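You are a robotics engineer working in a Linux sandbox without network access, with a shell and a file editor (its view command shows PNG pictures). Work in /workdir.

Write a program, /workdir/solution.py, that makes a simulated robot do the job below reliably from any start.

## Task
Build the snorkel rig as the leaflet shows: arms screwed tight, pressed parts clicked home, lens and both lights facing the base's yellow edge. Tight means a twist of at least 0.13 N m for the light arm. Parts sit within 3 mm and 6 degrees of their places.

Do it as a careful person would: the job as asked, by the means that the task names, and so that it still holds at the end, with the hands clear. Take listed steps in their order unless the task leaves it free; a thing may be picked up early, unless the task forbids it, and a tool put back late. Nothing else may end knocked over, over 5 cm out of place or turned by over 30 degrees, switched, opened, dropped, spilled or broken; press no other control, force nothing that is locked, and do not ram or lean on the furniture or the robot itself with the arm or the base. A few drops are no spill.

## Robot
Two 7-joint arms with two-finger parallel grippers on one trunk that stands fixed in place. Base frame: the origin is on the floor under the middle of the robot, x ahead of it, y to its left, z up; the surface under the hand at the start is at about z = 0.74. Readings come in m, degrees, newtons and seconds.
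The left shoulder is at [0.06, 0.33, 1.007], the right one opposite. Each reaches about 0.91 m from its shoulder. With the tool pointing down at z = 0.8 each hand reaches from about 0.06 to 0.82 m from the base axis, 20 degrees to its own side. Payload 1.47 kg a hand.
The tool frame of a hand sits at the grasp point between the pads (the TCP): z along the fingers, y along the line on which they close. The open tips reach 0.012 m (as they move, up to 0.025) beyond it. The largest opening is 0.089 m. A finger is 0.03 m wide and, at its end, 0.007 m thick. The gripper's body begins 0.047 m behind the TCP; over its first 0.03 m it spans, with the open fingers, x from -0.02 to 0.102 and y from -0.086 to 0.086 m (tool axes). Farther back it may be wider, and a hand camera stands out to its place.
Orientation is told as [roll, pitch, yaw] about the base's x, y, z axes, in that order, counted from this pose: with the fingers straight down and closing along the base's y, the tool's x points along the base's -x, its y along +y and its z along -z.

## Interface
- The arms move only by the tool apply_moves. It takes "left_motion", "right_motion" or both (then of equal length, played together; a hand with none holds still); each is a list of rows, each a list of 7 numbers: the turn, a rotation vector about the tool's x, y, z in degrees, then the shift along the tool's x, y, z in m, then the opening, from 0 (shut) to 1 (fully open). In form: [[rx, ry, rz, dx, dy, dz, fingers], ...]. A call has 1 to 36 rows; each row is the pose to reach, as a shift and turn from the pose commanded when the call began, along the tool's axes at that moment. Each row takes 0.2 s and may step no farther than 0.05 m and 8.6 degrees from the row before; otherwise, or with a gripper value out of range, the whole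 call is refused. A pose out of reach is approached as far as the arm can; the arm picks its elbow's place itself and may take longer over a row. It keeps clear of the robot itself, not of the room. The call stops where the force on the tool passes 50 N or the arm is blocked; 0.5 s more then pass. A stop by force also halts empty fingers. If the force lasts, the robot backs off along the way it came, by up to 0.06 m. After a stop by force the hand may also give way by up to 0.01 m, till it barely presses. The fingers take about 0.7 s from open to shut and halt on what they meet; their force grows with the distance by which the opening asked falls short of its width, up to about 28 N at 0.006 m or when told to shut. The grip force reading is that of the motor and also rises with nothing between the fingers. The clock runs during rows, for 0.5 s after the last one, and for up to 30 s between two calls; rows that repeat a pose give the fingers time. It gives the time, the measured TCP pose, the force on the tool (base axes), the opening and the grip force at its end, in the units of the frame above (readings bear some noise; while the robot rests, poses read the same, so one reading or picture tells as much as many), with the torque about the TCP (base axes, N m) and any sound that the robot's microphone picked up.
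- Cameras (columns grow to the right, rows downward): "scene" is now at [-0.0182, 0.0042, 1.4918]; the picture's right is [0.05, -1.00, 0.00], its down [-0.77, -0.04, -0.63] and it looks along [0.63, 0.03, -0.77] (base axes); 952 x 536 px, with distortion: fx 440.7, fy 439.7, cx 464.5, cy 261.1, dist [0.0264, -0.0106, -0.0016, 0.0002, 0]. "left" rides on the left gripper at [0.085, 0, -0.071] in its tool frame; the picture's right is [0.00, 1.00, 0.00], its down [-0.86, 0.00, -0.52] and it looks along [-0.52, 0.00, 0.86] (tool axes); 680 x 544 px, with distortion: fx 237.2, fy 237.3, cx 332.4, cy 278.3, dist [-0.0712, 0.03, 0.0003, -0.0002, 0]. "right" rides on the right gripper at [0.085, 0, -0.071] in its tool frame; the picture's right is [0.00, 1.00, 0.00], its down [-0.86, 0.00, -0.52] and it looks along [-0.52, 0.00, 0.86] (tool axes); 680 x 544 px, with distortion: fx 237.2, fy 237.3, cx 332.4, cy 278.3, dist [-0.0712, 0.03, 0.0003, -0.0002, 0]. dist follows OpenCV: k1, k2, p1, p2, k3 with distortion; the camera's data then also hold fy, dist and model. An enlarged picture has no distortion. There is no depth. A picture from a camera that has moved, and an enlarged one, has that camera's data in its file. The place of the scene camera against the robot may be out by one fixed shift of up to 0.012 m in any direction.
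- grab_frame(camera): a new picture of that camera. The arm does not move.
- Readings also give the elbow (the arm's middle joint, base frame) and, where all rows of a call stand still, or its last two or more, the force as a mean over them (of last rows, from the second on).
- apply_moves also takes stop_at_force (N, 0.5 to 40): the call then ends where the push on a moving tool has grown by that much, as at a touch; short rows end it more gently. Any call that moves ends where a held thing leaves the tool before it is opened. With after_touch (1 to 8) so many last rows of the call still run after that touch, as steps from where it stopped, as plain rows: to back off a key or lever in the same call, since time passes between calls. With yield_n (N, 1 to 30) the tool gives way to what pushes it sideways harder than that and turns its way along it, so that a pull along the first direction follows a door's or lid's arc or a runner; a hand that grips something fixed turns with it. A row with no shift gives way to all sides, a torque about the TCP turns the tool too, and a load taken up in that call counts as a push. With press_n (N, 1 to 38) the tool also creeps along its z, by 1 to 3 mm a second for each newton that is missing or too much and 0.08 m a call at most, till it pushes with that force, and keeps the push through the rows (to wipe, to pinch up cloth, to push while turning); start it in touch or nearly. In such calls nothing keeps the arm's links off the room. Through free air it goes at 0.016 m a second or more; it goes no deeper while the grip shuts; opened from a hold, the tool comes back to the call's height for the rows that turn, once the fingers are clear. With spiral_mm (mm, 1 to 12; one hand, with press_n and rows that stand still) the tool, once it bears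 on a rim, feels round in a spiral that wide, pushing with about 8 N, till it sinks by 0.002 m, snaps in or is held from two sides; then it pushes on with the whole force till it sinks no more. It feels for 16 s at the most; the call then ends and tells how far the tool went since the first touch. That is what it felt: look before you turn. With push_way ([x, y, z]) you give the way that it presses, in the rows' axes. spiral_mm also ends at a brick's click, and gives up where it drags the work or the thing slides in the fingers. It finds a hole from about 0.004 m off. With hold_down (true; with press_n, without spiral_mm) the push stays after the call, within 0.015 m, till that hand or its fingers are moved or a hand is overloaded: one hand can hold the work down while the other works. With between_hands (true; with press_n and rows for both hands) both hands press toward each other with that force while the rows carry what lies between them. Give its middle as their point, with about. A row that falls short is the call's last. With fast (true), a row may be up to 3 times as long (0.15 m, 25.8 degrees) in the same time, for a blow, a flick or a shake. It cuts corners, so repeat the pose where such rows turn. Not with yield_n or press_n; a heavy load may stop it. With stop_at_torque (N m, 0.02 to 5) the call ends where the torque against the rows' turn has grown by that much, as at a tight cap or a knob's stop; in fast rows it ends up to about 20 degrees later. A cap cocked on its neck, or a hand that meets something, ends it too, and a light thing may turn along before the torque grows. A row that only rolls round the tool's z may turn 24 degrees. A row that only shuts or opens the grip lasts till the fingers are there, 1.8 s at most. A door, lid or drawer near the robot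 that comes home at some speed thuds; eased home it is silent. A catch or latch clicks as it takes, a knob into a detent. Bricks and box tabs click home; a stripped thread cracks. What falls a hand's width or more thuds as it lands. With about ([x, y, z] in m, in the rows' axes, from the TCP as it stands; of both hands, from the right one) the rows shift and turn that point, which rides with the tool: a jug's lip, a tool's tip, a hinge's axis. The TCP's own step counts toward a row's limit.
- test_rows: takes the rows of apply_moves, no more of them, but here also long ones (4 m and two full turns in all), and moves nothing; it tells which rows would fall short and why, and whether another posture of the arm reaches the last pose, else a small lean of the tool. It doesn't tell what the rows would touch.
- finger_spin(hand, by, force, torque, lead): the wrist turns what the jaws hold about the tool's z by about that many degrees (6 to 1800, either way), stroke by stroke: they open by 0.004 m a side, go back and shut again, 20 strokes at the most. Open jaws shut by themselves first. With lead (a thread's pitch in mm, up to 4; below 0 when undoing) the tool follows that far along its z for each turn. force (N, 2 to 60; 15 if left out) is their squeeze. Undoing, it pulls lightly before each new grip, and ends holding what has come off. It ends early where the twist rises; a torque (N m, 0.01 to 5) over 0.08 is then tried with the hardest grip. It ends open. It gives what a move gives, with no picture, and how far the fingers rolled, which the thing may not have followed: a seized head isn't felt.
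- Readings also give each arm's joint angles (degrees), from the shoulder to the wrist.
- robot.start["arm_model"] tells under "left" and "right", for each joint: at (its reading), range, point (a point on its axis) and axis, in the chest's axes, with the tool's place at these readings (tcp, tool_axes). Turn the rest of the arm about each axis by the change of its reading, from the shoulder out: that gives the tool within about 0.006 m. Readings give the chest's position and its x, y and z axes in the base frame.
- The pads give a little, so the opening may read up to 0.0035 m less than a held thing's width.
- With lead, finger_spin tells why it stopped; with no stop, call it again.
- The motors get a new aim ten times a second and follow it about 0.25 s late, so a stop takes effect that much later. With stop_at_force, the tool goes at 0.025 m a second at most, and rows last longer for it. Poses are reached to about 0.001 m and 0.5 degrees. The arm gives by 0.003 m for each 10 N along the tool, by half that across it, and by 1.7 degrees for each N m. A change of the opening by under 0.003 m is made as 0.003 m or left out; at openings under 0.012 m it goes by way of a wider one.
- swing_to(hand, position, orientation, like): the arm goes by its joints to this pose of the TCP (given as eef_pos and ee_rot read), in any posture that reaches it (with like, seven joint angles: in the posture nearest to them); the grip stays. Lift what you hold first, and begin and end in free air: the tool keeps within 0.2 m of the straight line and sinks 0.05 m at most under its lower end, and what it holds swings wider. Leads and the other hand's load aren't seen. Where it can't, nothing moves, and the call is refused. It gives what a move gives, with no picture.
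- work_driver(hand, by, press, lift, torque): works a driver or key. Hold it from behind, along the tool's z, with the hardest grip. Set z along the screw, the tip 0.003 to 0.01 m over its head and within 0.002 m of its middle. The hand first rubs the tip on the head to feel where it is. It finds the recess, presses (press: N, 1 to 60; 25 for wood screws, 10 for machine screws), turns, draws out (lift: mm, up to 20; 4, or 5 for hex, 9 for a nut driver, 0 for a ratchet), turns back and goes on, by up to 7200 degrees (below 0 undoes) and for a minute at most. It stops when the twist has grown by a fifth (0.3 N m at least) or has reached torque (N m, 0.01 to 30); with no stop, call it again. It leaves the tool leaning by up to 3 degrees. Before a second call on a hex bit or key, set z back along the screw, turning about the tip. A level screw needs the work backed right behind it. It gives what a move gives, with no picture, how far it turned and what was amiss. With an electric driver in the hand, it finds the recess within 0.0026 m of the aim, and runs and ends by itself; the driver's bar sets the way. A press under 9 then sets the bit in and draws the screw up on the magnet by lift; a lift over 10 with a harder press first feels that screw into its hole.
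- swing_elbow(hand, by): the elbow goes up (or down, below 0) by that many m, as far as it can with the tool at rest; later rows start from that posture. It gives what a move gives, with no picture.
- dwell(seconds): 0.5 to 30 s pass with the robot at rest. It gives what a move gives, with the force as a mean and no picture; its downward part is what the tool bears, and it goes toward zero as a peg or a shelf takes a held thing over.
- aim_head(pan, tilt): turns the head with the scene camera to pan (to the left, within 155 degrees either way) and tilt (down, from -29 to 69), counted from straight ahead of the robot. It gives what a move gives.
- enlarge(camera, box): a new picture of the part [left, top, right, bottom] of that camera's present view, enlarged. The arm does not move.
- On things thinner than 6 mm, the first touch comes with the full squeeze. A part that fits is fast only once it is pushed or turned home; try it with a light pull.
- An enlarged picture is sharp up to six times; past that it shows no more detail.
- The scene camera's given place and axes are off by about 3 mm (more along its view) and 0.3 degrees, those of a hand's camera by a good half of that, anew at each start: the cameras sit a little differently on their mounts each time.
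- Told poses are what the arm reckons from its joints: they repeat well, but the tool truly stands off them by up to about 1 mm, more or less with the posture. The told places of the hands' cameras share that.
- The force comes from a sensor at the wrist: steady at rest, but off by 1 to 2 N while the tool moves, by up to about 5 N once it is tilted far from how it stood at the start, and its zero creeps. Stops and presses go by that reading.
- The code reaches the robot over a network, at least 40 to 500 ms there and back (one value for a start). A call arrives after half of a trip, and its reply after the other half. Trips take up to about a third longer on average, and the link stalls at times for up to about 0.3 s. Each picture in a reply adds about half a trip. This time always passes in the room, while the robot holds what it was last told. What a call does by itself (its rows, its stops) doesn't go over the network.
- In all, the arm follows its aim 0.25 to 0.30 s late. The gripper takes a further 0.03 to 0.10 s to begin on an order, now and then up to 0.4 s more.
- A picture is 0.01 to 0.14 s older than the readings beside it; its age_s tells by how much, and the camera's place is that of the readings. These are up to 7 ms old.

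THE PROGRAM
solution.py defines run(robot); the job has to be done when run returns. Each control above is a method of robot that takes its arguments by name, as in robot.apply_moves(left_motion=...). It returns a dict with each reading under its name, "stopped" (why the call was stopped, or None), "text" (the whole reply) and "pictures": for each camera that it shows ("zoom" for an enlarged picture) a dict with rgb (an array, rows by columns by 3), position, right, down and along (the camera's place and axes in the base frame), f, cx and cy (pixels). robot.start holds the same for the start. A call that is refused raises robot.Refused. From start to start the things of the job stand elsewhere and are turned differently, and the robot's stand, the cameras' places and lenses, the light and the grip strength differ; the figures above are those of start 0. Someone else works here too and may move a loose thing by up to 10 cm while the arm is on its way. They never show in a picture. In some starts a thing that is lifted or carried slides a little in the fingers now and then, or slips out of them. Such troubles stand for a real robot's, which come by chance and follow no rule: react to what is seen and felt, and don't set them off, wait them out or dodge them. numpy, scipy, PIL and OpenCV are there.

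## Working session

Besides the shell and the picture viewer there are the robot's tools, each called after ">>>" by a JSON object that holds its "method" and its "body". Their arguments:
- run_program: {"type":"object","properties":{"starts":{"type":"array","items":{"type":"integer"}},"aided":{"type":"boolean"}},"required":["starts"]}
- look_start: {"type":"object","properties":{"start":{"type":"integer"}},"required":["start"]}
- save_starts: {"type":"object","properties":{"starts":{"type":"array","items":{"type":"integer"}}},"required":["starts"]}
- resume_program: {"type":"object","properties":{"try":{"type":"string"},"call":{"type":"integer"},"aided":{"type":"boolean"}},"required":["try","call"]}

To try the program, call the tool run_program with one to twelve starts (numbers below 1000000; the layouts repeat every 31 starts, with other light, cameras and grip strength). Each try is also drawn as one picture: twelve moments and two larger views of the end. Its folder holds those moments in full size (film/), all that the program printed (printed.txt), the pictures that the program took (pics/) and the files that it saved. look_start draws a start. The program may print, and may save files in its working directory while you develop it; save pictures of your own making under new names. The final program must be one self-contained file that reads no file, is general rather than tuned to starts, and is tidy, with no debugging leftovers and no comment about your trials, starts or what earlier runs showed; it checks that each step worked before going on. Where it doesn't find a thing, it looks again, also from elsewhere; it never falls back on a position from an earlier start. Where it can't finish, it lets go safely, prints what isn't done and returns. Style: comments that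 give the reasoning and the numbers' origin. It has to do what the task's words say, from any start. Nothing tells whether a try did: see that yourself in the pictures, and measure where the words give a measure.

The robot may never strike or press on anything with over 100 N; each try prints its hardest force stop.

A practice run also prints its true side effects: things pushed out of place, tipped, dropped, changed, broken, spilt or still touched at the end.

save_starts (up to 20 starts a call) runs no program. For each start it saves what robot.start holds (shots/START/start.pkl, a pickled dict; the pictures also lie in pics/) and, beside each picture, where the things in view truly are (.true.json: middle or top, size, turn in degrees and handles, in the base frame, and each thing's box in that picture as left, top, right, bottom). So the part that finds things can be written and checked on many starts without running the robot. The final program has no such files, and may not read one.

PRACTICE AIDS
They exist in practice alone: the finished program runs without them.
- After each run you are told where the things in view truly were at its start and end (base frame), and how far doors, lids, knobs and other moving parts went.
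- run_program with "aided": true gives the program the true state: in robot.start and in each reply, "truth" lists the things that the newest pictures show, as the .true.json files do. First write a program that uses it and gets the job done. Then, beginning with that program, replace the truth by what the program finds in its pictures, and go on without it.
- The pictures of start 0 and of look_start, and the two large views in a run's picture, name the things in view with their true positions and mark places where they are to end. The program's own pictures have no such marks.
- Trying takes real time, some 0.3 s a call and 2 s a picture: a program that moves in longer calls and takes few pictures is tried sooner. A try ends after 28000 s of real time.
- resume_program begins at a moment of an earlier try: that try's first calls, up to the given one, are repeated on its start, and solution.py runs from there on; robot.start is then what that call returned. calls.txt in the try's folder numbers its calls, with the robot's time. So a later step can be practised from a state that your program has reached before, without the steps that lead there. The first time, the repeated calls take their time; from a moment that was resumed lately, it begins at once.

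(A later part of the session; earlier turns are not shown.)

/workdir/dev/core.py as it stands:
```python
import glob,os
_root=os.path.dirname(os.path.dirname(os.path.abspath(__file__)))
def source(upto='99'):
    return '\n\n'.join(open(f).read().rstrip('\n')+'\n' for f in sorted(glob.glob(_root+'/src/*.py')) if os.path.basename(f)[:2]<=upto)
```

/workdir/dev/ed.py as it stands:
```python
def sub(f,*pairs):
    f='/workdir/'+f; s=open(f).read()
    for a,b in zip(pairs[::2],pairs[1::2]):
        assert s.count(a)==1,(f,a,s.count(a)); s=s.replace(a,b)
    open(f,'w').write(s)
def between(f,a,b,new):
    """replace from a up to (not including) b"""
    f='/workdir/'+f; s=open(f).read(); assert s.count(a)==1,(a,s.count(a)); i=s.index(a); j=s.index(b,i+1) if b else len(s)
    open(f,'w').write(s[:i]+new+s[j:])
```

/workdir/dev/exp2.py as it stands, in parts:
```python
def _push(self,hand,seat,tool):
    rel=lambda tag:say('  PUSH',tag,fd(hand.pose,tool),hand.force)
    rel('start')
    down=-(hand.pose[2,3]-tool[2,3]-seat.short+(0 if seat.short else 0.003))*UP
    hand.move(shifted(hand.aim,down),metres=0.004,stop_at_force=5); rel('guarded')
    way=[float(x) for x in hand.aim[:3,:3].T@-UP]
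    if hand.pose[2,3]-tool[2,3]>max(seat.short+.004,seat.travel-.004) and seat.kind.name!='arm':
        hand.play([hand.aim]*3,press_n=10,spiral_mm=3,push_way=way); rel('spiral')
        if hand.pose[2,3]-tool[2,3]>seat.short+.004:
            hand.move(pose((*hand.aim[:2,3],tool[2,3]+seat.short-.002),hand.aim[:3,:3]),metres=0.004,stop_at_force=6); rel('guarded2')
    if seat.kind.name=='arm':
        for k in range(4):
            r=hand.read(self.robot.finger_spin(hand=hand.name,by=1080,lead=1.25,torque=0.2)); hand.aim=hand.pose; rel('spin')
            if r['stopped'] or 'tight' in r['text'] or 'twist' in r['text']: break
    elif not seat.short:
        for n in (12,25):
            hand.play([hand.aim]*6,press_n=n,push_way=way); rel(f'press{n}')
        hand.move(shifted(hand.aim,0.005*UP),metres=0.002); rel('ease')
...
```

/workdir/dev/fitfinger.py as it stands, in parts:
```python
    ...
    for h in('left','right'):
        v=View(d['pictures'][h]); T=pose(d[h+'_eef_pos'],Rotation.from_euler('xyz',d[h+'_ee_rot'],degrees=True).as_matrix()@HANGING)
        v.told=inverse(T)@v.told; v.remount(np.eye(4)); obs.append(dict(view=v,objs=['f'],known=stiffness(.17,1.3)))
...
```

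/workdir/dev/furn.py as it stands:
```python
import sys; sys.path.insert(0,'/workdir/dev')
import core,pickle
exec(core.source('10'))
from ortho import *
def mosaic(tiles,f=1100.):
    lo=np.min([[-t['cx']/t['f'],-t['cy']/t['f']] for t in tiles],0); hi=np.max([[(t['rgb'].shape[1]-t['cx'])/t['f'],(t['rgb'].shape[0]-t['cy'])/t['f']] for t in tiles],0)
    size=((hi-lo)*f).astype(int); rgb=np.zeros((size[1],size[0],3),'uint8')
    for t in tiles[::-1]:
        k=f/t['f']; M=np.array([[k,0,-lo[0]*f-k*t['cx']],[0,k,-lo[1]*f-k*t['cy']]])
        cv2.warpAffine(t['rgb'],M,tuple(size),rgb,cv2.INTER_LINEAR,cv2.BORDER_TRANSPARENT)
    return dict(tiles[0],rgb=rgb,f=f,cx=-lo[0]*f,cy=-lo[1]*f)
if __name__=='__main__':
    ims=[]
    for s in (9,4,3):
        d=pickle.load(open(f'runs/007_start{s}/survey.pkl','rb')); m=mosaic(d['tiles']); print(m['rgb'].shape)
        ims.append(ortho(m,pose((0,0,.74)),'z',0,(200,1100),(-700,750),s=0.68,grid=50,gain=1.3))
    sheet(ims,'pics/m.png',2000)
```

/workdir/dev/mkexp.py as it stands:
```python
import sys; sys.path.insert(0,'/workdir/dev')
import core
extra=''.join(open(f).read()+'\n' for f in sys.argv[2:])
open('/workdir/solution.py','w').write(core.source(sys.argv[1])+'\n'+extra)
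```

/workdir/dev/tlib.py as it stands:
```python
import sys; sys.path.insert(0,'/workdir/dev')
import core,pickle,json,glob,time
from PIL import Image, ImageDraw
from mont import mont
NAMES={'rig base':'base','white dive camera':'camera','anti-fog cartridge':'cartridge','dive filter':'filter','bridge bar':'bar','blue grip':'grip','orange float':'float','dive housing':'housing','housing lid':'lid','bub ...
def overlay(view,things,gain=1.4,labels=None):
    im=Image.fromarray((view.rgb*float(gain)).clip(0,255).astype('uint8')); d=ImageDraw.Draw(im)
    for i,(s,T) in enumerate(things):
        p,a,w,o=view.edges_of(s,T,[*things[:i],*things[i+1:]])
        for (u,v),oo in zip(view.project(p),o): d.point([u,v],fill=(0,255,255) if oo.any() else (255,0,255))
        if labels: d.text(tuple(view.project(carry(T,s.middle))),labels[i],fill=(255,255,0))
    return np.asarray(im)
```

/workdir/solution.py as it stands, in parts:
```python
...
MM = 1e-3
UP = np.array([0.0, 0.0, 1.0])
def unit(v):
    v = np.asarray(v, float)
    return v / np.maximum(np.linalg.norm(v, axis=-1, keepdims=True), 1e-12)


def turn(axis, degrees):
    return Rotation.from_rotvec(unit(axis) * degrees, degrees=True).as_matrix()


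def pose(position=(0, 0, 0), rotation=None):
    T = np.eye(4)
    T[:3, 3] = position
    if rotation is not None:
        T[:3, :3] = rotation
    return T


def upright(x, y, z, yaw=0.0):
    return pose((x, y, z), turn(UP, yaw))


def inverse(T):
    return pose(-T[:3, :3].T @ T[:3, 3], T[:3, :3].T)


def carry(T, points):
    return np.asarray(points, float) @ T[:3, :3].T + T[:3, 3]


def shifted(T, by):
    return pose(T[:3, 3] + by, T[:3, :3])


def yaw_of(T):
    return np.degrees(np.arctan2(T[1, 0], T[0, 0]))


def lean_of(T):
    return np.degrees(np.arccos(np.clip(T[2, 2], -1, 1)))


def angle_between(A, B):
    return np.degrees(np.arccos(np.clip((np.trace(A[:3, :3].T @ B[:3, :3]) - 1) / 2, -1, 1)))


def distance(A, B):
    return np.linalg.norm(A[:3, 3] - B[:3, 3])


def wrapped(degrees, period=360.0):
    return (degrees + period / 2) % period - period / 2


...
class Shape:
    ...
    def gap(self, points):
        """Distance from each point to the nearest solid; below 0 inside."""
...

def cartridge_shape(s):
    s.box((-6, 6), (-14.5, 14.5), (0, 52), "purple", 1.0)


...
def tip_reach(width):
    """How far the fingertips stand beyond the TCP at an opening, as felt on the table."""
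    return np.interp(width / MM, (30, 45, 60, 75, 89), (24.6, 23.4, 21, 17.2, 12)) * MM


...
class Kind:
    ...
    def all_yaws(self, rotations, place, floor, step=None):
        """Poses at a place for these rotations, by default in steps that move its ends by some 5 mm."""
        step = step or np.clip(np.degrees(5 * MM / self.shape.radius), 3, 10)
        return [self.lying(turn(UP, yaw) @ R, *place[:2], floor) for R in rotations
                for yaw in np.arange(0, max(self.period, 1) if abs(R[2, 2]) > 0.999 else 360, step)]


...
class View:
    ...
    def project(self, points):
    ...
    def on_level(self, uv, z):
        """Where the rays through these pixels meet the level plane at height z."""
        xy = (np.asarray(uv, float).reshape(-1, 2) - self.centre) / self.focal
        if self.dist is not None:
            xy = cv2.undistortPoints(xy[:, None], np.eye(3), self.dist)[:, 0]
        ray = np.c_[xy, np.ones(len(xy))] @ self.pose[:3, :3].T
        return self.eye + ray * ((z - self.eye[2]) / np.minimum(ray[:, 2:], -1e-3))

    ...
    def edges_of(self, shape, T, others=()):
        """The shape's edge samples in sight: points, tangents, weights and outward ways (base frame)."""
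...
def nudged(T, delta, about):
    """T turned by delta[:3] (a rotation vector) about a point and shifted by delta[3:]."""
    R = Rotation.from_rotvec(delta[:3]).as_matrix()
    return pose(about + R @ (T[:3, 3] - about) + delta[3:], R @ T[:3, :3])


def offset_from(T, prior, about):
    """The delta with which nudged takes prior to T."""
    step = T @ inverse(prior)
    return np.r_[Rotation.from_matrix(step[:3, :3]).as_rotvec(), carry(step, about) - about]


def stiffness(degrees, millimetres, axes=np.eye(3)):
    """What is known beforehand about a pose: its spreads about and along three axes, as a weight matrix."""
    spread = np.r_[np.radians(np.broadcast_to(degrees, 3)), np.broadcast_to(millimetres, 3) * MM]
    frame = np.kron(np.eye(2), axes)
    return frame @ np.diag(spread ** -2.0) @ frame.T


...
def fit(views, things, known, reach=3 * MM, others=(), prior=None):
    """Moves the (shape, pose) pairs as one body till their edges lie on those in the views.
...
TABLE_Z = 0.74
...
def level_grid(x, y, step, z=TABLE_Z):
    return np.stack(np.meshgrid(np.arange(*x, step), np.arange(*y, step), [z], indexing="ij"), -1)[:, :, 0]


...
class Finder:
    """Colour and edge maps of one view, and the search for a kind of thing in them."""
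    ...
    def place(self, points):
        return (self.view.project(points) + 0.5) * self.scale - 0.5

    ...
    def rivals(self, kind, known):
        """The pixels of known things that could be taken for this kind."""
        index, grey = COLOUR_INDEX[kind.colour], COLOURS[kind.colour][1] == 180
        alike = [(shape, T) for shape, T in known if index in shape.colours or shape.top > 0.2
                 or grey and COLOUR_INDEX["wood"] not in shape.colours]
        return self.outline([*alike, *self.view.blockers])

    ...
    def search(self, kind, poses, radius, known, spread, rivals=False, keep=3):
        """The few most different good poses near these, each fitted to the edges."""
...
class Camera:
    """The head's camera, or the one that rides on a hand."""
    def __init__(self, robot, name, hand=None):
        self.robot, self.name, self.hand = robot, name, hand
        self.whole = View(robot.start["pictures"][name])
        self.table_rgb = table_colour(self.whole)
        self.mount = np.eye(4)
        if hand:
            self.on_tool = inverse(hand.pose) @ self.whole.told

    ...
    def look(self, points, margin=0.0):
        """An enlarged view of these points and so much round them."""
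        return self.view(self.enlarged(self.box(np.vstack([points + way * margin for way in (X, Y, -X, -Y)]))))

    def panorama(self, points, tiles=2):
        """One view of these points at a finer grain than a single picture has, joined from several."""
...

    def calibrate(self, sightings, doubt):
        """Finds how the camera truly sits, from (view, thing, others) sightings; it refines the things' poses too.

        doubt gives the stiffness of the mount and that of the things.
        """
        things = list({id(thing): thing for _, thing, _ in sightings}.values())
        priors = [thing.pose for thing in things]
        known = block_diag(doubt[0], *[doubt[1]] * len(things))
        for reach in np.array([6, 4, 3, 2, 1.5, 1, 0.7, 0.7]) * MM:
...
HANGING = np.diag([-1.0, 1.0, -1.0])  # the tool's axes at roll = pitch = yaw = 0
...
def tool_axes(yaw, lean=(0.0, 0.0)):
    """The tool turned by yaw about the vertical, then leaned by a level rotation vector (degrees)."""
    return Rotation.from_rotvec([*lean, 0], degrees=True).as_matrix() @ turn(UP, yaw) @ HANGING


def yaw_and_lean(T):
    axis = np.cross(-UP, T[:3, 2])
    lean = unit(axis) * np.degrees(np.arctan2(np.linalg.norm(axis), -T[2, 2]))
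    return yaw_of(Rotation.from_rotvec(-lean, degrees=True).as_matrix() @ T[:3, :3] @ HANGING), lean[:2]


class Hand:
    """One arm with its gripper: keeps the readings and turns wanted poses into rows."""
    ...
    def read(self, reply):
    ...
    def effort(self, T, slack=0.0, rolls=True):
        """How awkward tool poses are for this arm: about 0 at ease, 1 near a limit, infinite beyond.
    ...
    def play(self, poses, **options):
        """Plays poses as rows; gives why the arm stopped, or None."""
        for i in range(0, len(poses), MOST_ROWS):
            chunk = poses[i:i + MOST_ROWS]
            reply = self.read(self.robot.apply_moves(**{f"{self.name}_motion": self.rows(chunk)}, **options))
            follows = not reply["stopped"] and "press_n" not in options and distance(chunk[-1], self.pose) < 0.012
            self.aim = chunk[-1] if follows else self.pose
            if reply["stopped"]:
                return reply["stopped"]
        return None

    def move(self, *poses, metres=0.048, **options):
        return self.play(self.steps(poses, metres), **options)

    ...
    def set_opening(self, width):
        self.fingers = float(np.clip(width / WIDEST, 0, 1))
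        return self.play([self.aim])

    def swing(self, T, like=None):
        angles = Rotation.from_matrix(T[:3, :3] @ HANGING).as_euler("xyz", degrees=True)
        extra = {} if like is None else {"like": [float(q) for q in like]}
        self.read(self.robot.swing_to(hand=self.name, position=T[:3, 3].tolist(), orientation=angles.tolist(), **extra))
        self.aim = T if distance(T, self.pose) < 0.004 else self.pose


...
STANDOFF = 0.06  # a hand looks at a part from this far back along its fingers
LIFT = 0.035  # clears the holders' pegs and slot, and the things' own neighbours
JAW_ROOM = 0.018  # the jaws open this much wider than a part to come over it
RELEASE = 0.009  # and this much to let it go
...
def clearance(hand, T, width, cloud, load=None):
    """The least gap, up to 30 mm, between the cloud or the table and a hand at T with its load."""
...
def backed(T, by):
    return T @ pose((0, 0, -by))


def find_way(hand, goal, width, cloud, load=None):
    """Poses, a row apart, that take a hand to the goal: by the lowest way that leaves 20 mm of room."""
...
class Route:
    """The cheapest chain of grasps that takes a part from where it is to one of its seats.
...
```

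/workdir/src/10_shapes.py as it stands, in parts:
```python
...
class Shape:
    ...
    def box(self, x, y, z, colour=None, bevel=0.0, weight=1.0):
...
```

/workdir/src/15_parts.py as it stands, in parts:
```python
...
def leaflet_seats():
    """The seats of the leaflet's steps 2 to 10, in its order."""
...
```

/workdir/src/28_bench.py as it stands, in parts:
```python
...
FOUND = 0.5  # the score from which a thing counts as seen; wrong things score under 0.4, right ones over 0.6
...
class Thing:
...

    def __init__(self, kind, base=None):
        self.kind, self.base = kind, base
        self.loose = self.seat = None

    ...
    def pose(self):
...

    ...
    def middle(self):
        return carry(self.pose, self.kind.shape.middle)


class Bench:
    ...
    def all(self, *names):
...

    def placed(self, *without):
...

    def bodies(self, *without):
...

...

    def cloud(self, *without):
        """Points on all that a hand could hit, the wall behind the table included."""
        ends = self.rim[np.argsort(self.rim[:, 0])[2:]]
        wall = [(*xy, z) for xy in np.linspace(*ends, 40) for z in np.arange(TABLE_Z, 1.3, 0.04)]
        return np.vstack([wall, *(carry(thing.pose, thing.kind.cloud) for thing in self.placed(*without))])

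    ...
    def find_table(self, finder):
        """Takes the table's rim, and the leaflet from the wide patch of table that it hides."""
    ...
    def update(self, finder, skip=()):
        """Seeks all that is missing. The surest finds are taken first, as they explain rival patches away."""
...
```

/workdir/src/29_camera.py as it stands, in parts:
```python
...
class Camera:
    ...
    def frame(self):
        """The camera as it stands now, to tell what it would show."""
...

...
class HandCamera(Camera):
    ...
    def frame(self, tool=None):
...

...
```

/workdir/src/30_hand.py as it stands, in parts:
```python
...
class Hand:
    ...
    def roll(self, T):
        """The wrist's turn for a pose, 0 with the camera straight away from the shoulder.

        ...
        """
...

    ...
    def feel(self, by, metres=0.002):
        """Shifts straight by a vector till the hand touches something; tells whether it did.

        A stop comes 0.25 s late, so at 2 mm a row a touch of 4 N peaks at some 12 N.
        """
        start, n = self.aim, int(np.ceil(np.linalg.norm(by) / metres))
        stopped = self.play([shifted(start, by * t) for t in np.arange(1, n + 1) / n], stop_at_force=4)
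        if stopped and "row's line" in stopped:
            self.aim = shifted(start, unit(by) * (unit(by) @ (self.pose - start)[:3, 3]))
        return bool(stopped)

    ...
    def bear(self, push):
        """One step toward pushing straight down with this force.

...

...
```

```bash
cd /workdir && cat > src/50_work.py <<'E'
# ----------------------------------------------------------------------------------------------
# The work
# ----------------------------------------------------------------------------------------------

HOME_JOINTS = (0, -25, -35, 135, -15, 90, 0)  # elbow up and a little outward
CLOSE_FLAT = stiffness((0.3, 0.3, 5), (6, 6, 0.5))
CLOSE_ASKEW = stiffness(8, 7)
CATCH = 3.3 * MM  # a catch holds a part up by under 2 mm, a rim that it has missed by over 5 mm
TWIST = 0.19  # N m: safely over the 0.13 asked for, and under what the pads can hold


class Trouble(Exception):
    """A move didn't do what it should; the table is looked over and the step is taken up again."""


class Builder:
    def __init__(self, robot):
        self.robot, self.bench = robot, Bench()
        self.hands = [Hand(robot, name) for name in ("left", "right")]
        self.head = None
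        self.barred = []

    # ---- Moving about

    def travel(self, hand, goal):
        """Takes a hand through free air to a pose, after the other has gone home."""
        self.park(hand)
        self.go(hand, goal)

    def go(self, hand, goal):
        load = hand.held and (hand.held.kind.rough, hand.hold)
        poses = find_way(hand, goal, hand.opening, self.bench.cloud(), load)
        stopped = hand.play([*poses, goal, goal]) if poses else "no free way"
        hand.aim = hand.pose
        self.check_load(hand)
        if stopped or distance(hand.pose, goal) > 0.006 or angle_between(hand.pose, goal) > 3:
            self.barred.append((hand, goal))
            raise Trouble(f"the {hand.name} hand didn't get there ({stopped})")

    def check_load(self, hand):
        if hand.held and hand.opening < 0.5 * hand.width:
            name, hand.held = hand.held.kind.name, None
            raise Trouble(f"the {name} slipped out")

    def park(self, but=None):
        for hand in self.hands:
            if hand is not but and distance(hand.aim, hand.home) > 0.02:
                self.go(hand, hand.home)

    # ---- Looking

    def overview(self):
        zone = level_grid((0.2, 1.11), (-0.75, 0.76), 0.1).reshape(-1, 3)
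        if self.bench.rim is not None:
            zone = np.vstack([np.c_[self.bench.rim, np.full(4, z)] for z in (TABLE_Z, TABLE_Z + 0.05)])
        return Finder(self.head.panorama(zone), self.head.table_rgb, np.array([0.6, 0, TABLE_Z]))

    def survey(self):
        """Looks the table over with the head: forgets what is no longer there and seeks what is missing."""
        self.park()
        finder, bench = self.overview(), self.bench
        for thing in bench.placed(bench.base, *bench.all("leaflet")):
            if thing.seat is None:
                others = bench.bodies(thing)
                T, _ = fit([finder.view], [thing.body], stiffness(1, 3), 3 * MM, others)
                score, in_sight = finder.score(thing.kind, T, others)
                if in_sight > 0.3 and (score < 0.45 or distance(T, thing.pose) > 0.008):
                    thing.loose = None
        bench.update(finder, [hand.held for hand in self.hands] + [t for t in bench.things if t.seat is not None])

    def inspect(self, hand, thing, radius=0.025, earlier=()):
        """Takes a loose thing's exact pose from the hand camera; it may be up to radius from where it was."""
        kind, before = thing.kind, thing.pose
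        others = self.bench.bodies(thing)
        view = hand.camera.look(carry(before, kind.rough.hull), radius)
        finder = Finder(view, hand.camera.table_rgb, thing.middle, 1.2 * MM)
        floor = carry(before, kind.shape.hull)[:, 2].min()
        flat = kind.name not in ("light", "bar") and lean_of(before) < 3
        spread = CLOSE_FLAT if flat else CLOSE_ASKEW

        def fitted(T):
            prior = upright(*T[:2, 3], self.bench.floor_under(thing), yaw_of(T)) if flat else T
            T, _ = fit([view, *earlier], [(kind.shape, T)], spread, 5 * MM, others, prior)
            return finder.rating(kind, T, others), T

        starts = [before]
        if not earlier:
            rotations = [before[:3, :3]] + (kind.usual if kind.name == "light" else [])
            poses = kind.all_yaws(rotations, thing.middle, floor)
            starts += finder.search(kind, poses, radius, others, spread, finder.rivals(kind, others))
        rating, best = max(map(fitted, starts), key=lambda result: result[0])
        # Edges pull only from a few mm away, so what lies askew is also tried tipped to each side.
        for _ in range(0 if flat else 3):
            about = carry(best, kind.shape.middle)
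            tip = min(0.2, 6 * MM / kind.shape.radius)
            results = [fitted(nudged(best, np.r_[way * tip, 0, 0, 0], about)) for way in (X, -X, Y, -Y)]
            if max(result[0] for result in results) < rating + 0.01:
                break
            rating, best = max(results, key=lambda result: result[0])
        self.seen = (view, kind, best, rating)
        if rating < FOUND:
            thing.loose = None
            raise Trouble(f"the {kind.name} isn't where it was")
        thing.loose = min((best @ spin for spin in kind.spins), key=lambda T: angle_between(T, before))
        return view

    def measure_hold(self, hand, views):
        """Takes from the hand camera how the part sits in the jaws; tells whether it has slid much."""
        kind, tool, before = hand.held.kind, hand.aim, hand.hold
        others = self.bench.bodies()
        finder = Finder(views[0], hand.camera.table_rgb, carry(tool @ before, kind.shape.middle), 1.2 * MM)
        pads = np.array([0, 0, tip_reach(hand.width) - 0.005])
        # The pads fix it along their closing line and against two of its turns.
        spread = stiffness((0.7, 4, 1.5), (2, 0.4, 1.5), tool[:3, :3])

        def fitted(swivel, aside, slide):
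            T = tool @ nudged(before, np.r_[0, np.radians(swivel), 0, aside * MM, 0, slide * MM], pads)
            T, _ = fit(views, [(kind.shape, T)], spread, 3 * MM, others)
            return finder.score(kind, T, others)[0], T

        score, T = fitted(0, 0, 0)
        scores = [score]
        if score < 0.8:
            slid = max(itertools.starmap(fitted, itertools.product((0, -10, 10, -22, 22), (0, -5, 5), (0, 5, 10))),
                       key=lambda result: result[0])
            scores.append(slid[0])
            if slid[0] > score + 0.06:
                score, T = slid
        self.seen = (views, kind, T, scores)
        if score < 0.35:
            raise Trouble(f"the {kind.name} can't be made out in the hand")
        hand.hold = inverse(tool) @ T
        slip = offset_from(hand.hold, before, pads)
        hand.firmness = max(hand.firmness - slip[5] * (abs(slip[5]) > 2 * MM), MM)
        return np.linalg.norm(slip[3:]) > 3 * MM or np.linalg.norm(slip[:3]) > np.radians(3)

    def locate_rig(self, views, others=()):
        """Takes the base's pose from all that is mounted on it, since a press may have shifted it."""
        bench = self.bench
        rig = [thing for thing in bench.placed() if thing is bench.base or thing.seat is not None]
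        flat = upright(*bench.base.pose[:2, 3], TABLE_Z, yaw_of(bench.base.pose))
        T, met = fit(views, [thing.body for thing in rig], stiffness((0.1, 0.1, 1.5), (3, 3, 0.5)), 4 * MM,
                     [*others, *bench.bodies(*rig)], flat)
        self.seen = (views, rig, met)
        if met < 0.3:
            raise Trouble("the base isn't where it was")
        bench.base.loose = T

    def set_up(self):
        for hand in self.hands:
            hand.camera.calibrate()
            if hand.pose[2, 3] < 1.05:
                hand.move(shifted(hand.aim, UP * (1.05 - hand.pose[2, 3])))
            hand.swing(hand.home, HOME_JOINTS)
        self.robot.aim_head(pan=0, tilt=52)
        self.head = Camera(self.robot, "scene", self.robot.grab_frame(camera="scene")["pictures"]["scene"])
        finder, bench = self.overview(), self.bench
        bench.find_table(finder)
        bench.update(finder)

        # The head's camera may be out by 12 mm. A hand's look at the base sets it right, and with it all that it saw.
        base = bench.base
        hand = min(self.hands, key=lambda hand: np.linalg.norm(base.middle - hand.shoulder))
        poses = [pose((*base.middle[:2], 0.9), tool_axes(yaw_of(base.pose) + yaw)) for yaw in (90, -90)]
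        self.travel(hand, min(poses, key=hand.effort))
        self.inspect(hand, base)
        view, told = finder.view, finder.view.pose
        start = shifted(base.pose, (0, 0, 0))
        T = max((fit([view], [(base.kind.shape, shifted(start, (x, y, 0)))], stiffness(0.2, 8), 6 * MM, bench.bodies(base))
                 for x in (-0.008, 0, 0.008) for y in (-0.008, 0, 0.008)), key=lambda result: result[1])[0]
        self.head.whole.place(base.pose @ inverse(T) @ told)
        for thing in bench.placed(base):
            pixel = view.place(told).project(thing.middle)
            thing.loose = shifted(thing.pose, view.place(self.head.whole.pose).on_level(pixel, thing.middle[2])[0] - thing.middle)

    # ---- Taking and leaving

    def take(self, thing, seat):
        """Picks a loose thing up with the first grasp of its route to the seat; gives the hand."""
        for _ in range(4):
            route = Route(self.bench, self.hands, thing, seat, barred=self.barred)
            if not route.found:
                raise Trouble(f"no grasp takes the {thing.kind.name} home")
            hand, thing.loose = route.hand, route.start
            self.travel(hand, backed(thing.pose @ route.grasp, STANDOFF))
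            hand.set_opening(route.width + JAW_ROOM)
            view = self.inspect(hand, thing)
            if distance(thing.pose, route.start) < 0.008 and angle_between(thing.pose, route.start) < 6:
                break
        grasp = thing.pose @ route.grasp
        hand.move(backed(grasp, 0.04))
        try:
            if hand.feel(0.04 * grasp[:3, 2], 0.004):
                self.barred.append((hand, grasp))
                raise Trouble(f"the hand met something over the {thing.kind.name}")
            self.inspect(hand, thing, 0.008, [view])
            if distance(thing.pose @ route.grasp, hand.aim) > 0.005:
                raise Trouble(f"the {thing.kind.name} has moved")
            hand.move(thing.pose @ route.grasp)
            hand.set_opening(0)
            if abs(hand.opening - route.width) > 0.005:
                hand.set_opening(route.width + JAW_ROOM)
                raise Trouble(f"the jaws missed the {thing.kind.name}")
        except Trouble:
            hand.move(backed(hand.aim, STANDOFF), metres=0.02)
            raise
        hand.held, hand.hold, hand.width, hand.firmness = thing, inverse(route.grasp), route.width, route.firm
        thing.loose = None
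        hand.move(shifted(hand.aim, LIFT * UP), metres=0.01)
        self.check_load(hand)
        return hand

    def let_go(self, hand, room=RELEASE):
        hand.set_opening(hand.width + room)
        hand.held = None
        hand.move(backed(hand.aim, 0.05), metres=0.015)

    def look_at_load(self, hand):
        return hand.camera.look(carry(hand.aim @ hand.hold, hand.held.kind.rough.hull), 0.015)

    def put_down(self, hand, place):
        """Stands the held thing on the table; tells whether it did, or found that it has slid too much."""
        thing = hand.held
        self.travel(hand, shifted(place @ inverse(hand.hold), 0.025 * UP))
        if self.measure_hold(hand, [self.look_at_load(hand)]):
            return False
        tool = place @ inverse(hand.hold)
        hand.move(shifted(tool, 0.006 * UP), metres=0.015)
        hand.feel(-0.009 * UP, 0.0012)
        self.check_load(hand)
        thing.loose = place
        self.let_go(hand, JAW_ROOM)
        return True

    # ---- Mounting

    def lookout(self, hand, seat, tool):
        """The pose near a seat from which the camera sees most of its mouth past the held part."""
        bench, load = self.bench, (hand.held.kind.rough, hand.hold)
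        receiver, cloud = seat.receiver.thing if seat.receiver else bench.base, bench.cloud()
        over = shifted(tool, (seat.travel + 0.02) * UP)
        room = min(0.01, clearance(hand, over, hand.opening, cloud, load)) - MM

        def merit(T):
            if not np.isfinite(hand.effort(T)) or clearance(hand, T, hand.opening, cloud, load) < room:
                return -np.inf
            others = [(hand.held.kind.shape, T @ hand.hold), *bench.bodies(receiver)]
            points, _, weight, _ = hand.camera.frame(T).edges_of(*receiver.body, others, seat.zone(bench))
            nearest = np.linalg.norm(points[:, None] - seat.zone(bench)[0], axis=2).argmin(1)
            return np.bincount(nearest, weight, len(seat.mouths)).min()
        ahead = unit(tool[:3, 0] * (1, 1, 0))
        return max([over, *(shifted(over, turn(UP, a) @ ahead * 0.035) for a in range(90, 271, 45))], key=merit)

    def sight(self, hand, seat):
        """Measures the part in the hand and its seat with the same camera; tells whether the part has slid."""
        bench, kind = self.bench, hand.held.kind
        held = carry(hand.aim @ hand.hold, kind.rough.hull)
        mouths, span = seat.zone(bench)
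        close = [hand.camera.look(np.vstack([mouth - span * UP / 2, mouth]), 0.8 * span) for mouth in mouths]
        wide = hand.camera.look(carry(bench.base.pose, bench.base.kind.rough.hull), 0.01)
        slid = self.measure_hold(hand, [self.look_at_load(hand), *close])
        load = (kind.shape, hand.aim @ hand.hold)
        self.locate_rig([wide, *close], [load])
        receiver = seat.receiver.thing if seat.receiver else bench.base
        nominal = bench.base.pose @ seat.receiver.place if seat.receiver else bench.base.pose
        T, met = fit(close, [receiver.body], stiffness((0.15, 0.15, 0.5), (1, 1, 0.3)), 2 * MM,
                     [load, *bench.bodies(receiver)], nominal, seat.zone(bench))
        self.seen2 = (close, receiver, T, nominal, met)
        if met > 0.35 and seat.receiver:
            receiver.seat = inverse(bench.base.pose) @ T
        elif met > 0.35:
            receiver.loose = T
        return slid

    def insert(self, hand, seat, tool, feel_round):
        """Lowers the part into or onto its receiver; tells whether it got as far as the catch or thread."""
        height = lambda: hand.pose[2, 3] - tool[2, 3]
        enough = seat.travel - 1.5 * MM if seat.fixing == "screw" else CATCH
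        hand.unloaded = hand.force
        for _ in range(8):
            before = height()
            hand.feel(-(before + 2.5 * MM) * UP)
            self.check_load(hand)
            if height() < enough:
                return True
            if before - height() > MM:
                hand.bear(0)
            elif feel_round:
                hand.play([hand.aim] * 3, press_n=8, spiral_mm=3, push_way=(-UP @ hand.aim[:3, :3]).tolist())
                feel_round = False
            else:
                break
        return False

    def press(self, hand):
        """Presses harder step by step till the catch clicks; push fits take 6 to 30 N."""
        for push in (7, 13, 19, 25, 30, 34):
            if not hand.heard:
                hand.bear(push)
        hand.bear(0)
        self.check_load(hand)
        return bool(hand.heard)

    def screw(self, hand):
        for _ in range(5):
            reply = hand.read(self.robot.finger_spin(hand=hand.name, by=1080, lead=1.25, torque=TWIST))
            hand.aim = hand.pose
            if reply["stopped"] or "twist" in reply["text"]:
                break
        return True

    def mount(self, hand, seat, end):
        """Puts the held part in its seat; tells whether it did, or found that it has slid too much."""
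        thing, bench = hand.held, self.bench
        spin = inverse(seat.pose(bench)) @ end
        for attempt in range(3):
            self.travel(hand, self.lookout(hand, seat, seat.pose(bench) @ spin @ inverse(hand.hold)))
            if self.sight(hand, seat):
                return False
            tool = seat.pose(bench) @ spin @ inverse(hand.hold)
            hand.move(shifted(tool, (seat.travel + 0.015) * UP), shifted(tool, (seat.travel + 0.003) * UP), metres=0.015)
            hand.heard = []
            try:
                if self.insert(hand, seat, tool, attempt > 0):
                    if seat.fixing == "press":
                        self.press(hand)
                    if seat.fixing == "screw":
                        self.screw(hand)
                    thing.seat, seat.thing = seat.place, thing
                    self.let_go(hand)
                    self.verify(hand, seat)
                    return True
            finally:
                if thing.seat is None:
                    hand.move(shifted(hand.aim, (tool[2, 3] + seat.travel + 0.02 - hand.aim[2, 3]) * UP), metres=0.006)
        self.barred.append((hand, tool))
        raise Trouble(f"the {thing.kind.name} doesn't go in")

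    def verify(self, hand, seat):
        thing, bench = seat.thing, self.bench
        nominal, others = seat.pose(bench), bench.bodies(thing)
        view = hand.camera.look(carry(nominal, thing.kind.rough.hull), 0.015)
        T, _ = fit([view], [(thing.kind.shape, nominal)], stiffness((1, 1, 3), (0.8, 0.8, 3)), 4 * MM, others)
        score = Finder(view, hand.camera.table_rgb, thing.middle, 1.2 * MM).score(thing.kind, T, others)
        self.seen = (view, thing.kind, T, score)
        thing.seat = inverse(bench.base.pose) @ nominal

    def fill(self, seat):
        """Brings a part to this seat, by way of the table where it has to."""
        bench, hand = self.bench, None
        loose = [thing for thing in bench.all(seat.kind.name) if thing.loose is not None]
        if not loose:
            raise Trouble(f"no {seat.kind.name} in sight")
        thing = min(loose, key=lambda thing: distance(thing.pose, seat.pose(bench)))
        for _ in range(10):
            if not (hand and hand.held):
                hand = self.take(thing, seat)
            route = Route(bench, self.hands, thing, seat, hand, self.barred)
            if not route.found:
                break
            if not route.final:
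                self.put_down(hand, route.end)
            elif self.mount(hand, seat, route.end):
                return
        raise Trouble(f"no way takes the {thing.kind.name} home")

    def clear_hands(self):
        for hand in self.hands:
            for _ in range(3):
                if hand.held:
                    route = Route(self.bench, self.hands, hand.held, None, hand, self.barred)
                    if route.found:
                        self.put_down(hand, route.end)

    def build(self):
        self.set_up()
        for seat in leaflet_seats():
            self.barred = []
            for attempt in range(6):
                try:
                    if attempt:
                        self.clear_hands()
                        self.survey()
                    self.fill(seat)
                    break
                except Trouble as trouble:
                    print(trouble)
            else:
                break
        self.park()


def run(robot):
    Builder(robot).build()
E
python3 - <<'E'
exec(open('/workdir/dev/ed.py').read())
sub('src/28_bench.py','''    def cloud(self,''','''    def floor_under(self, thing):
        """The height at which an upright thing stands: in its holder, on the board or the base, or on the table."""
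        for holder, height in (("stand", 6), ("board", 12), ("base", 10)):
            for shape, T in [other.body for other in self.all(holder) if other.pose is not None and other is not thing]:
                if shape.gap(carry(inverse(T), [[*thing.middle[:2], TABLE_Z + 5 * MM]])) < 0:
                    return TABLE_Z + height * MM
        return TABLE_Z

    def cloud(self,''')
sub('src/50_work.py',"        held = carry(hand.aim @ hand.hold, kind.rough.hull)\n","")
E
cat > dev/trace.py <<'E'
# ---- dev tracing (never part of the final file)
import pickle as _pk, time as _tm, traceback as _tb, os as _os
from PIL import Image as _Im, ImageDraw as _Dr
_LOG=open('log.txt','w'); _S=dict(t=0,n=0,calls=0,b=None,v=0); _os.makedirs('ov',exist_ok=True); _os.makedirs('cases',exist_ok=True)
np.set_printoptions(suppress=True,linewidth=250)
def say(*a): print(f"[{_S['t']:.0f}s c{_S['calls']}]",*a,file=_LOG,flush=True)
def mm(v): return np.round(np.asarray(v)*1e3,1)
def fp(T): return 'None' if T is None else f"{mm(T[:3,3])}y{yaw_of(T):.1f}l{lean_of(T):.1f}"
def ft(T): y,l=yaw_and_lean(T); return f"{mm(T[:3,3]).round().astype(int)}y{y:.0f}l{np.round(l).astype(int)}"
def fd(A,B,about=None): d=offset_from(A,B,B[:3,3] if about is None else about); return f"d{mm(d[3:])}r{np.degrees(d[:3]).round(1)}"
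_NAMES={'rig base':'base','white dive camera':'camera','anti-fog cartridge':'cartridge','dive filter':'filter','bridge bar':'bar','blue grip':'grip','orange float':'float','dive housing':'housing','housing lid':'lid','bubble level':'level','light arm':'arm','dive light':'light'}
class _Robot:
    def __init__(s,r): s._r=r
    def __getattr__(s,k):
        f=getattr(s._r,k)
        if k in('start','Refused'): return f
        def g(**kw):
            _S['calls']+=1
            r=f(**kw); _S['t']=r.get('clock',_S['t']) or _S['t']
            if 'truth' in r: _S['truth']=r['truth']
            if k in('apply_moves','finger_spin','swing_to','dwell'):
                h=kw.get('hand') or ('left' if 'left_motion' in kw else 'right'); o={a:b for a,b in kw.items() if not a.endswith('_motion') and a not in('position','orientation','like','hand','push_way','stop_at_force')}
                extra={a:b for a,b in r.items() if not a.startswith(('left','right','chest','head','truth','pictures','text','clock','stopped'))}
                st=r['stopped']; st='FORCE' if st and 'as much as was asked' in st and k=='apply_moves' else st
                if o or (st and st!='FORCE') or extra or k=='finger_spin' or _S.get('tool') is not None:
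                    at=fd(pose(r[h+'_eef_pos'],_S['tool'][:3,:3]),_S['tool']).split('r')[0] if _S.get('tool') is not None else mm(r[h+'_eef_pos'])
                    say(f"   {k[:5]} {h[0]} {o or ''} {at} F{r[h+'_wrist_force']} Tz{r[h+'_wrist_torque'][2]} w{r[h+'_opening']*1e3:.1f} {st or ''} {extra or ''}")
                    if k=='finger_spin': say('      text:',[l for l in r['text'].split('\n') if not l.startswith(('left','right','chest','head','truth','clock'))][:6])
            return r
        return g
def _draw(view,things,tag,zone=None):
    im=_Im.fromarray((view.rgb*1.4).clip(0,255).astype('uint8')); d=_Dr.Draw(im)
    for i,(s,T) in enumerate(things):
        p,a,w,o=view.edges_of(s,T,[*things[:i],*things[i+1:]])
        for (u,v),oo in zip(view.project(p),o): d.rectangle([u,v,u+1,v+1] if view.size[0]<900 else [u,v,u,v],fill=(0,255,255) if oo.any() else (255,0,255))
    _S['n']+=1; d.text((4,16),f"{_S['n']} {tag}",fill=(255,255,0)); im.save(f"ov/{_S['n']:03d}_{tag}.jpg",quality=88); return f"#{_S['n']}"
def _pv(v): return dict(png=cv2.imencode('.png',v.rgb)[1],pose=v.pose,f=v.focal[0],c=v.centre)
def _case(tag,b,hand,views,**k):
    _pk.dump(dict(tag=tag,views=[_pv(v) for v in views],things=[(t.kind.name,t.loose,t.seat) for t in b.things],rim=b.rim,truth=_S.get('truth',[]),
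        hand=hand and dict(name=hand.name,aim=hand.aim,pose=hand.pose,opening=hand.opening,hold=hand.hold,held=hand.held and b.things.index(hand.held),width=hand.width,rgb=hand.camera.table_rgb,on_tool=hand.camera.on_tool),**k),open(f"cases/{_S['n']:03d}_{tag}.pkl",'wb'))
def _wrap(cls,name,before=None,after=None):
    if not hasattr(cls,name): return
    f=getattr(cls,name)
    def g(self,*a,**k):
        c=before(self,*a) if before else None; err=r=None
        try: r=f(self,*a,**k); return r
        except Trouble as e: err=e; raise
        finally:
            try: after and after(self,c,r,err,*a)
            except Exception: say('trace error',_tb.format_exc()[-300:])
    setattr(cls,name,g)
def _truth_err(kind,T):
    c=[t for t in _S.get('truth',[]) if _NAMES.get(t['name'])==kind.name]
    if not c or T is None: return ''
    h=carry(T,kind.shape.hull); m=(h.min(0)+h.max(0))/2 if _S.get('bbox') else carry(T,kind.shape.middle); t=min(c,key=lambda t:np.linalg.norm(m-t['centre']))
    return f"err{mm(m-t['centre'])}"+(f"y{wrapped(yaw_of(T)-t['yaw'],kind.period):.0f}" if kind.period and t['tilt']<20 else '')+f"t{t['tilt']}/{lean_of(T):.0f}" if np.linalg.norm(m-t['centre'])<.04 else ''
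def _a_inspect(s,c,r,e,hand,thing,*a):
    v,k,T,sc=s.seen; say('inspect',k.name,hand.name[0],fp(T) if not a else '',fd(min((T@sp for sp in k.spins),key=lambda P:angle_between(P,c)),c,carry(c,k.shape.middle)),round(sc,2),_truth_err(k,T),e or '',_draw(v,[(k.shape,T)],'in_'+k.name))
    _case('in_'+k.name,s.bench,hand,[v],index=s.bench.things.index(thing),before=c,T=T)
def _a_hold(s,c,r,e,hand,*a):
    vs,k,T,sc=s.seen; say('hold',k.name,f'w{hand.opening*1e3:.1f}',fd(hand.hold,c,np.array([0,0,.019])),np.round(sc,2),_truth_err(k,T),'SLID' if r else '',e or '',_draw(vs[0],[(k.shape,T)],'hold_'+k.name))
    _case('hold_'+k.name,s.bench,hand,vs,before=c)
def _a_rig(s,c,r,e,*a):
    vs,rig,met=s.seen; say('rig',fd(s.bench.base.pose,c),f'met{met:.2f}',_truth_err(s.bench.base.kind,s.bench.base.pose),e or '',_draw(vs[0],[*[t.body for t in rig],*(a[1] if len(a)>1 else [])],'rig')); _S['wide']=vs
def _a_sight(s,c,r,e,hand,seat):
    if e: return
    vs,rc,T,nom,met=s.seen2; say('mouth',rc.kind.name,fd(T,nom,seat.zone(s.bench)[0].mean(0)),f'met{met:.2f}',*[_draw(v,[(rc.kind.shape,T),(hand.held.kind.shape,hand.aim@hand.hold)]+s.bench.bodies(rc),'mouth_'+seat.kind.name) for v in vs])
    _case('sight_'+seat.kind.name,s.bench,hand,_S['wide'],zone=seat.zone(s.bench),receiver=s.bench.things.index(rc))
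def _a_verify(s,c,r,e,hand,seat):
    v,k,T,sc=s.seen; say('verify',k.name,fd(inverse(s.bench.base.pose)@T,seat.place,carry(seat.place,k.shape.middle)),np.round(sc,2),_truth_err(k,T),e or '',_draw(v,[(k.shape,T)],'ver_'+k.name))
    _case('ver_'+k.name,s.bench,hand,[v],index=s.bench.things.index(seat.thing) if seat.thing else None,T=T)
def _a_route(s,c,r,e,bench,hands,thing,seat,holder=None,*a):
    say('route',thing.kind.name,'held' if holder else '',f'{_tm.process_time()-c:.1f}s',' '.join(f"{hands[h].name[0]}{lean_of(s.poses[p]@s.tools[g]@pose(rotation=HANGING)):.0f}({s.cost[p,h,g]:.1f})d{1e3*s.firmness[g]:.0f}w{s.widths[g]*1e3:.0f}" for p,h,g in s.links) if s.found else 'NONE')
def _a_update(s,c,r,e,finder,*a):
    say('update',f'{_tm.process_time()-c[0]:.1f}s',*[f"{t.kind.name}:{getattr(t,'score',0) if t.pose is not None else 0:.2f}"+(' '+fp(t.pose) if len(c[1])<8 else '') for t in c[1] if t.seat is None and (len(c[1])<8 or t.pose is None or getattr(t,'score',1)<.7)],_draw(finder.view,s.bodies(),'survey'))
    _case('survey',s,None,[finder.view],missing=[s.things.index(t) for t in c[1]])
def _tool(T): _S['tool']=T
_wrap(Builder,'inspect',lambda s,h,t,*a:t.pose,_a_inspect)
_wrap(Builder,'measure_hold',lambda s,h,*a:h.hold,_a_hold)
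_wrap(Builder,'locate_rig',lambda s,*a:s.bench.base.pose,_a_rig)
_wrap(Builder,'sight',None,_a_sight)
_wrap(Builder,'verify',None,_a_verify)
_wrap(Builder,'insert',lambda s,h,seat,tool,*a:_tool(tool),lambda s,c,r,e,*a:r or (_tool(None),say('STUCK')))
_wrap(Builder,'let_go',lambda *a:_tool(None))
_wrap(Builder,'fill',lambda s,seat:say('=====',seat.kind.name,mm(seat.place[:3,3]),f'cpu{_tm.process_time():.0f}'),lambda s,c,r,e,seat:(_tool(None),e and say('TROUBLE',e)))
_wrap(Builder,'go',lambda s,*a:_S['t'],lambda s,c,r,e,h,goal,*a:(e or distance(goal,h.home)>.01) and say('go',h.name[0],ft(goal),f"{_S['t']-c:.0f}s",f"q{h.joints.round().astype(int)} at {ft(h.pose)} {e}" if e else ''))
_wrap(Builder,'set_up',None,lambda s,c,r,e:say('set up',*[t.kind.name+_truth_err(t.kind,t.pose)[3:].split(']')[0] for t in s.bench.placed() if _truth_err(t.kind,t.pose)]))
_wrap(Route,'__init__',lambda *a:_tm.process_time(),_a_route)
_wrap(Bench,'update',lambda s,*a:(_tm.process_time(),[t for t in s.things if t.pose is None]),_a_update)
_wrap(HandCamera,'calibrate',lambda s:s.on_tool,lambda s,c,r,e,*a:say('mount',s.name,fd(s.on_tool,c),r))
_run=run
def run(robot):
    try: _run(_Robot(robot))
    except Exception: say(_tb.format_exc()); print('EXC',_tb.format_exc()[-200:])
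    say('end',f'cpu{_tm.process_time():.0f}')
E
cat > dev/lg <<'E'
#!/bin/bash
# lg RUN
grep -v "text: \[\]" /workdir/runs/$1/log.txt | grep -v "route.*held.* [lr][0-9]*([0-9.]*)d[0-9]*w[0-9]*$" | sed 's/stopped in row [0-9]* ([a-z]* hand)://; s/; the commanded.*//; s/  */ /g; s/\[ /[/g; s/\. / /g; s/\.\]/]/g; s/-0\([] ]\)/0\1/g; s/^\[\([0-9]*\)s c\([0-9]*\)\]/\1c\2/' | cut -c1-${W:-220}
E
dev/mk; python3 -m pyflakes solution.py | head
```

```text
python3.13: No module named pyflakes
```

```bash
cd /workdir && cat > dev/t_plan.py.new <<'E'
E
rm dev/t_plan.py.new; cat dev/t_plan.py | head -30; cat > dev/names.py <<'E'
import symtable,builtins,sys,ast
src=open('/workdir/solution.py').read(); top=symtable.symtable(src,'s','exec'); known={s.get_name() for s in top.get_symbols() if s.is_assigned() or s.is_imported() or s.is_namespace()}|set(dir(builtins))
used=set()
def walk(t):
    for s in t.get_symbols():
        if s.is_referenced() and (s.is_global() or t is top):
            used.add(s.get_name())
            if s.get_name() not in known: print('UNDEFINED',s.get_name(),'in',t.get_name())
    for c in t.get_children(): walk(c)
walk(top)
if '-u' in sys.argv:
    print('unused',sorted(known-used-set(dir(builtins))))
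    tree=ast.parse(src); attrs={n.attr for n in ast.walk(tree) if isinstance(n,ast.Attribute) and isinstance(n.ctx,ast.Load)}
    print('unused attrs',sorted(({n.attr for n in ast.walk(tree) if isinstance(n,ast.Attribute) and isinstance(n.ctx,ast.Store)}|{f.name for c in tree.body if isinstance(c,ast.ClassDef) for f in c.body if isinstance(f,ast.FunctionDef)})-attrs))
E
cat > dev/mk <<'E'
#!/bin/bash
cd /workdir && python3 dev/mkexp.py 99 "$@" dev/trace.py && python3 dev/names.py
E
dev/mk
```

```text
exec(open('/workdir/dev/tlib.py').read()); exec(core.source('40'))
from furn import mosaic
import os
class Fake:
    def __init__(s,d): s.start=d
def load(f_):
    d=pickle.load(open(f_,'rb')); c=f_+'.bench'; b=Bench()
    if not os.path.exists(c):
        v=View(mosaic(d['tiles']) if 'tiles' in d else d['pic']); f=Finder(v,table_colour(v),np.array([.6,0,.74])); b.find_table(f); b.update(f)
        pickle.dump((b.rim,[t.loose for t in b.things]),open(c,'wb'))
    b.rim,L=pickle.load(open(c,'rb'))
    for t,l in zip(b.things,L): t.loose=l
    return b
if __name__=='__main__':
  print({k:len(v.grasps) for k,v in KINDS.items()})
  for f_ in sys.argv[1:]:
    b=load(f_); r=Fake(pickle.load(open('shots/0/start.pkl','rb'))); hands=[Hand(r,'left'),Hand(r,'right')]; print(f_, len(b.cloud()))
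    for step in leaflet_steps():
        for seat in step:
            th=min((t for t in b.all(seat.kind.name) if t.seat is None),key=lambda t:distance(t.pose,seat.pose(b)))
            t0=time.time(); R=Route(b,hands,th,seat)
            txt=' '.join(f"{hands[h].name[0]}{lean_of(R.poses[p]@R.tools[g]@pose(rotation=HANGING)):.0f}({R.cost[p,h,g]:.1f})"+(f'd{1e3*([0]+[x[2] for x in th.kind.grasps])[g+1]:.0f}w{R.widths[g]*1e3:.0f}' if i%2==0 else ' |') for i,(p,h,g) in enumerate(R.links)) if R.found else 'NONE'
            print(f'  {seat.kind.name:9s} {time.time()-t0:4.1f}s n={R.checked.sum():4d}',txt)
            th.loose=None; th.seat=seat.place; seat.thing=th
```

```bash
cd /workdir && cat > dev/t_mock.py <<'E'
# kinematic mock: no real vision; runs the Builder on a surveyed bench to catch planning and Python bugs
exec(open('/workdir/dev/t_plan.py').read().split("if __name__")[0]); exec(core.source('99'))
class Mock:
    class Refused(Exception): pass
    def __init__(s):
        s.start=pickle.load(open('shots/0/start.pkl','rb')); s.r=dict(s.start); s.t=0; s.aim={}
        for h in('left','right'): s.aim[h]=pose(s.r[h+'_eef_pos'],HANGING)
    def rep(s,**k):
        for h,T in s.aim.items():
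            s.r[h+'_eef_pos']=T[:3,3]; s.r[h+'_ee_rot']=Rotation.from_matrix(T[:3,:3]@HANGING).as_euler('xyz',degrees=True)
        s.r['stopped']=None; s.r['text']='twist'; return dict(s.r,heard='snap',**k)
    def apply_moves(s,**k):
        for h in('left','right'):
            rows=k.get(h+'_motion')
            if rows:
                A=s.aim[h]; prev=A; assert len(rows)<=36
                for r in rows:
                    T=A@pose(r[3:6],Rotation.from_rotvec(r[:3],degrees=True).as_matrix())
                    assert distance(T,prev)<=.05 and angle_between(T,prev)<=8.6,(distance(T,prev),angle_between(T,prev)); prev=T; s.t+=.2
                s.aim[h]=T; s.r[h+'_opening']=max(r[6]*.089,s.width if r[6]==0 else 0); s.t+=.8
                hd=B.hands[h=='right']; j=list(s.r[h+'_joint angles']); j[6]=hd.side*hd.roll(T); s.r[h+'_joint angles']=j
        return s.rep()
    def swing_to(s,hand,position,orientation,like=None):
        s.aim[hand]=pose(position,Rotation.from_euler('xyz',orientation,degrees=True).as_matrix()@HANGING); s.r[hand+'_joint angles']=[0]*7; return s.rep()
    def finger_spin(s,**k): return s.rep()
    def aim_head(s,**k): return s.rep()
    def dwell(s,**k): return s.rep()
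    def grab_frame(s,camera): return s.start
    def enlarge(s,camera,box):
        p=s.start['pictures'][camera]; assert 0<=box[0]<box[2]<=p['rgb'].shape[1] and 0<=box[1]<box[3]<=p['rgb'].shape[0],box
        k=170/(box[2]-box[0]); s.t+=.5
        return dict(pictures=dict(zoom=dict(p,dist=None,rgb=np.full((136,170,3),100,np.uint8),f=p['f']*k,fy=p['f']*k,cx=(p['cx']-box[0])*k,cy=(p['cy']-box[1])*k)))
_ri=Route.__init__
def ri(s,*a,**k):
    t=time.time(); _ri(s,*a,**k); 
    if s.found: R.width=s.width
    txt=' '.join(f"{s.hands[h].name[0]}{lean_of(s.poses[p]@s.tools[g]@pose(rotation=HANGING)):.0f}({s.cost[p,h,g]:.1f})d{1e3*s.firmness[g]:.0f}w{s.widths[g]*1e3:.0f}" for p,h,g in s.links) if s.found else 'NONE'
    if V and (len(a)<5 or not s.found) or len(a)<5 and (not s.found or len(s.links)>2+2*(s.kind.name=='light') or time.time()-t>8): print('  route',s.kind.name,f'{time.time()-t:.1f}s',txt)
Route.__init__=ri
V='-v' in sys.argv
benches=[(a,load(a)) for a in sys.argv[1:] if a[0]!='-']
def fit(views,things,*a,**k): return things[0][1],0.8
Finder.score=lambda *a:(0.9,1.0); Finder.search=lambda *a,**k:[]; Bench.find_table=lambda *a:None; Bench.update=lambda *a:None
for f_,b in benches:
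    R=Mock(); B=Builder(R); B.bench=b; t0=time.time()
    B.build(); print(f_,'robot time',round(R.t),'cpu',round(time.time()-t0),'seated',sum(t.seat is not None for t in B.bench.things),flush=True)
E
ls runs/*/survey.pkl*; python3 dev/t_mock.py runs/007_start0/survey.pkl -v
```

```text
runs/007_start0/survey.pkl
runs/007_start0/survey.pkl.bench
runs/007_start15/survey.pkl
runs/007_start3/survey.pkl
runs/007_start3/survey.pkl.bench
runs/007_start4/survey.pkl
runs/007_start7/survey.pkl
runs/007_start7/survey.pkl.bench
runs/007_start9/survey.pkl
runs/009_start1/survey.pkl
runs/009_start1/survey.pkl.bench
runs/009_start4/survey.pkl
runs/010_start1/survey.pkl
runs/010_start4/survey.pkl
  route housing 0.2s l0(0.4)d30w38 l0(0.3)d30w38
  route cartridge 1.9s r0(1.3)d12w29 r0(1.3)d12w29
  route camera 0.6s r0(1.4)d12w30 r0(0.8)d12w30
  route lid 0.2s r0(0.5)d16w45 r0(0.6)d16w45
  route filter 1.2s r0(1.1)d8w5 r0(1.1)d8w5
  route grip 0.1s l10(0.2)d42w29 l10(0.5)d42w29
  route grip 0.1s l0(0.2)d42w29 l0(0.2)d42w29
  route bar 6.5s l15(4.3)d3w10 l30(3.9)d3w10 l0(2.3)d6w28 l0(1.5)d6w28
  route bar 0.3s l0(2.3)d6w28 l0(1.5)d6w28
  route arm 0.1s l0(0.2)d42w16 l0(0.9)d42w16
  route arm 0.1s l0(0.2)d42w16 l0(0.3)d42w16
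  route float 2.0s r10(1.0)d8w46 r10(1.2)d8w46
  route float 2.9s l0(1.0)d8w46 l0(0.9)d8w46
  route float 0.1s r10(1.2)d30w46 r10(0.6)d30w46
  route float 0.1s l20(1.2)d30w46 l20(1.5)d30w46
  route level 0.3s r0(1.0)d12w26 r0(0.7)d12w26
  route light 0.2s l39(1.4)d22w62 l40(2.0)d22w62
  route light 0.2s l38(1.7)d16w62 l20(0.9)d16w62
runs/007_start0/survey.pkl robot time 603 cpu 37 seated 17
```

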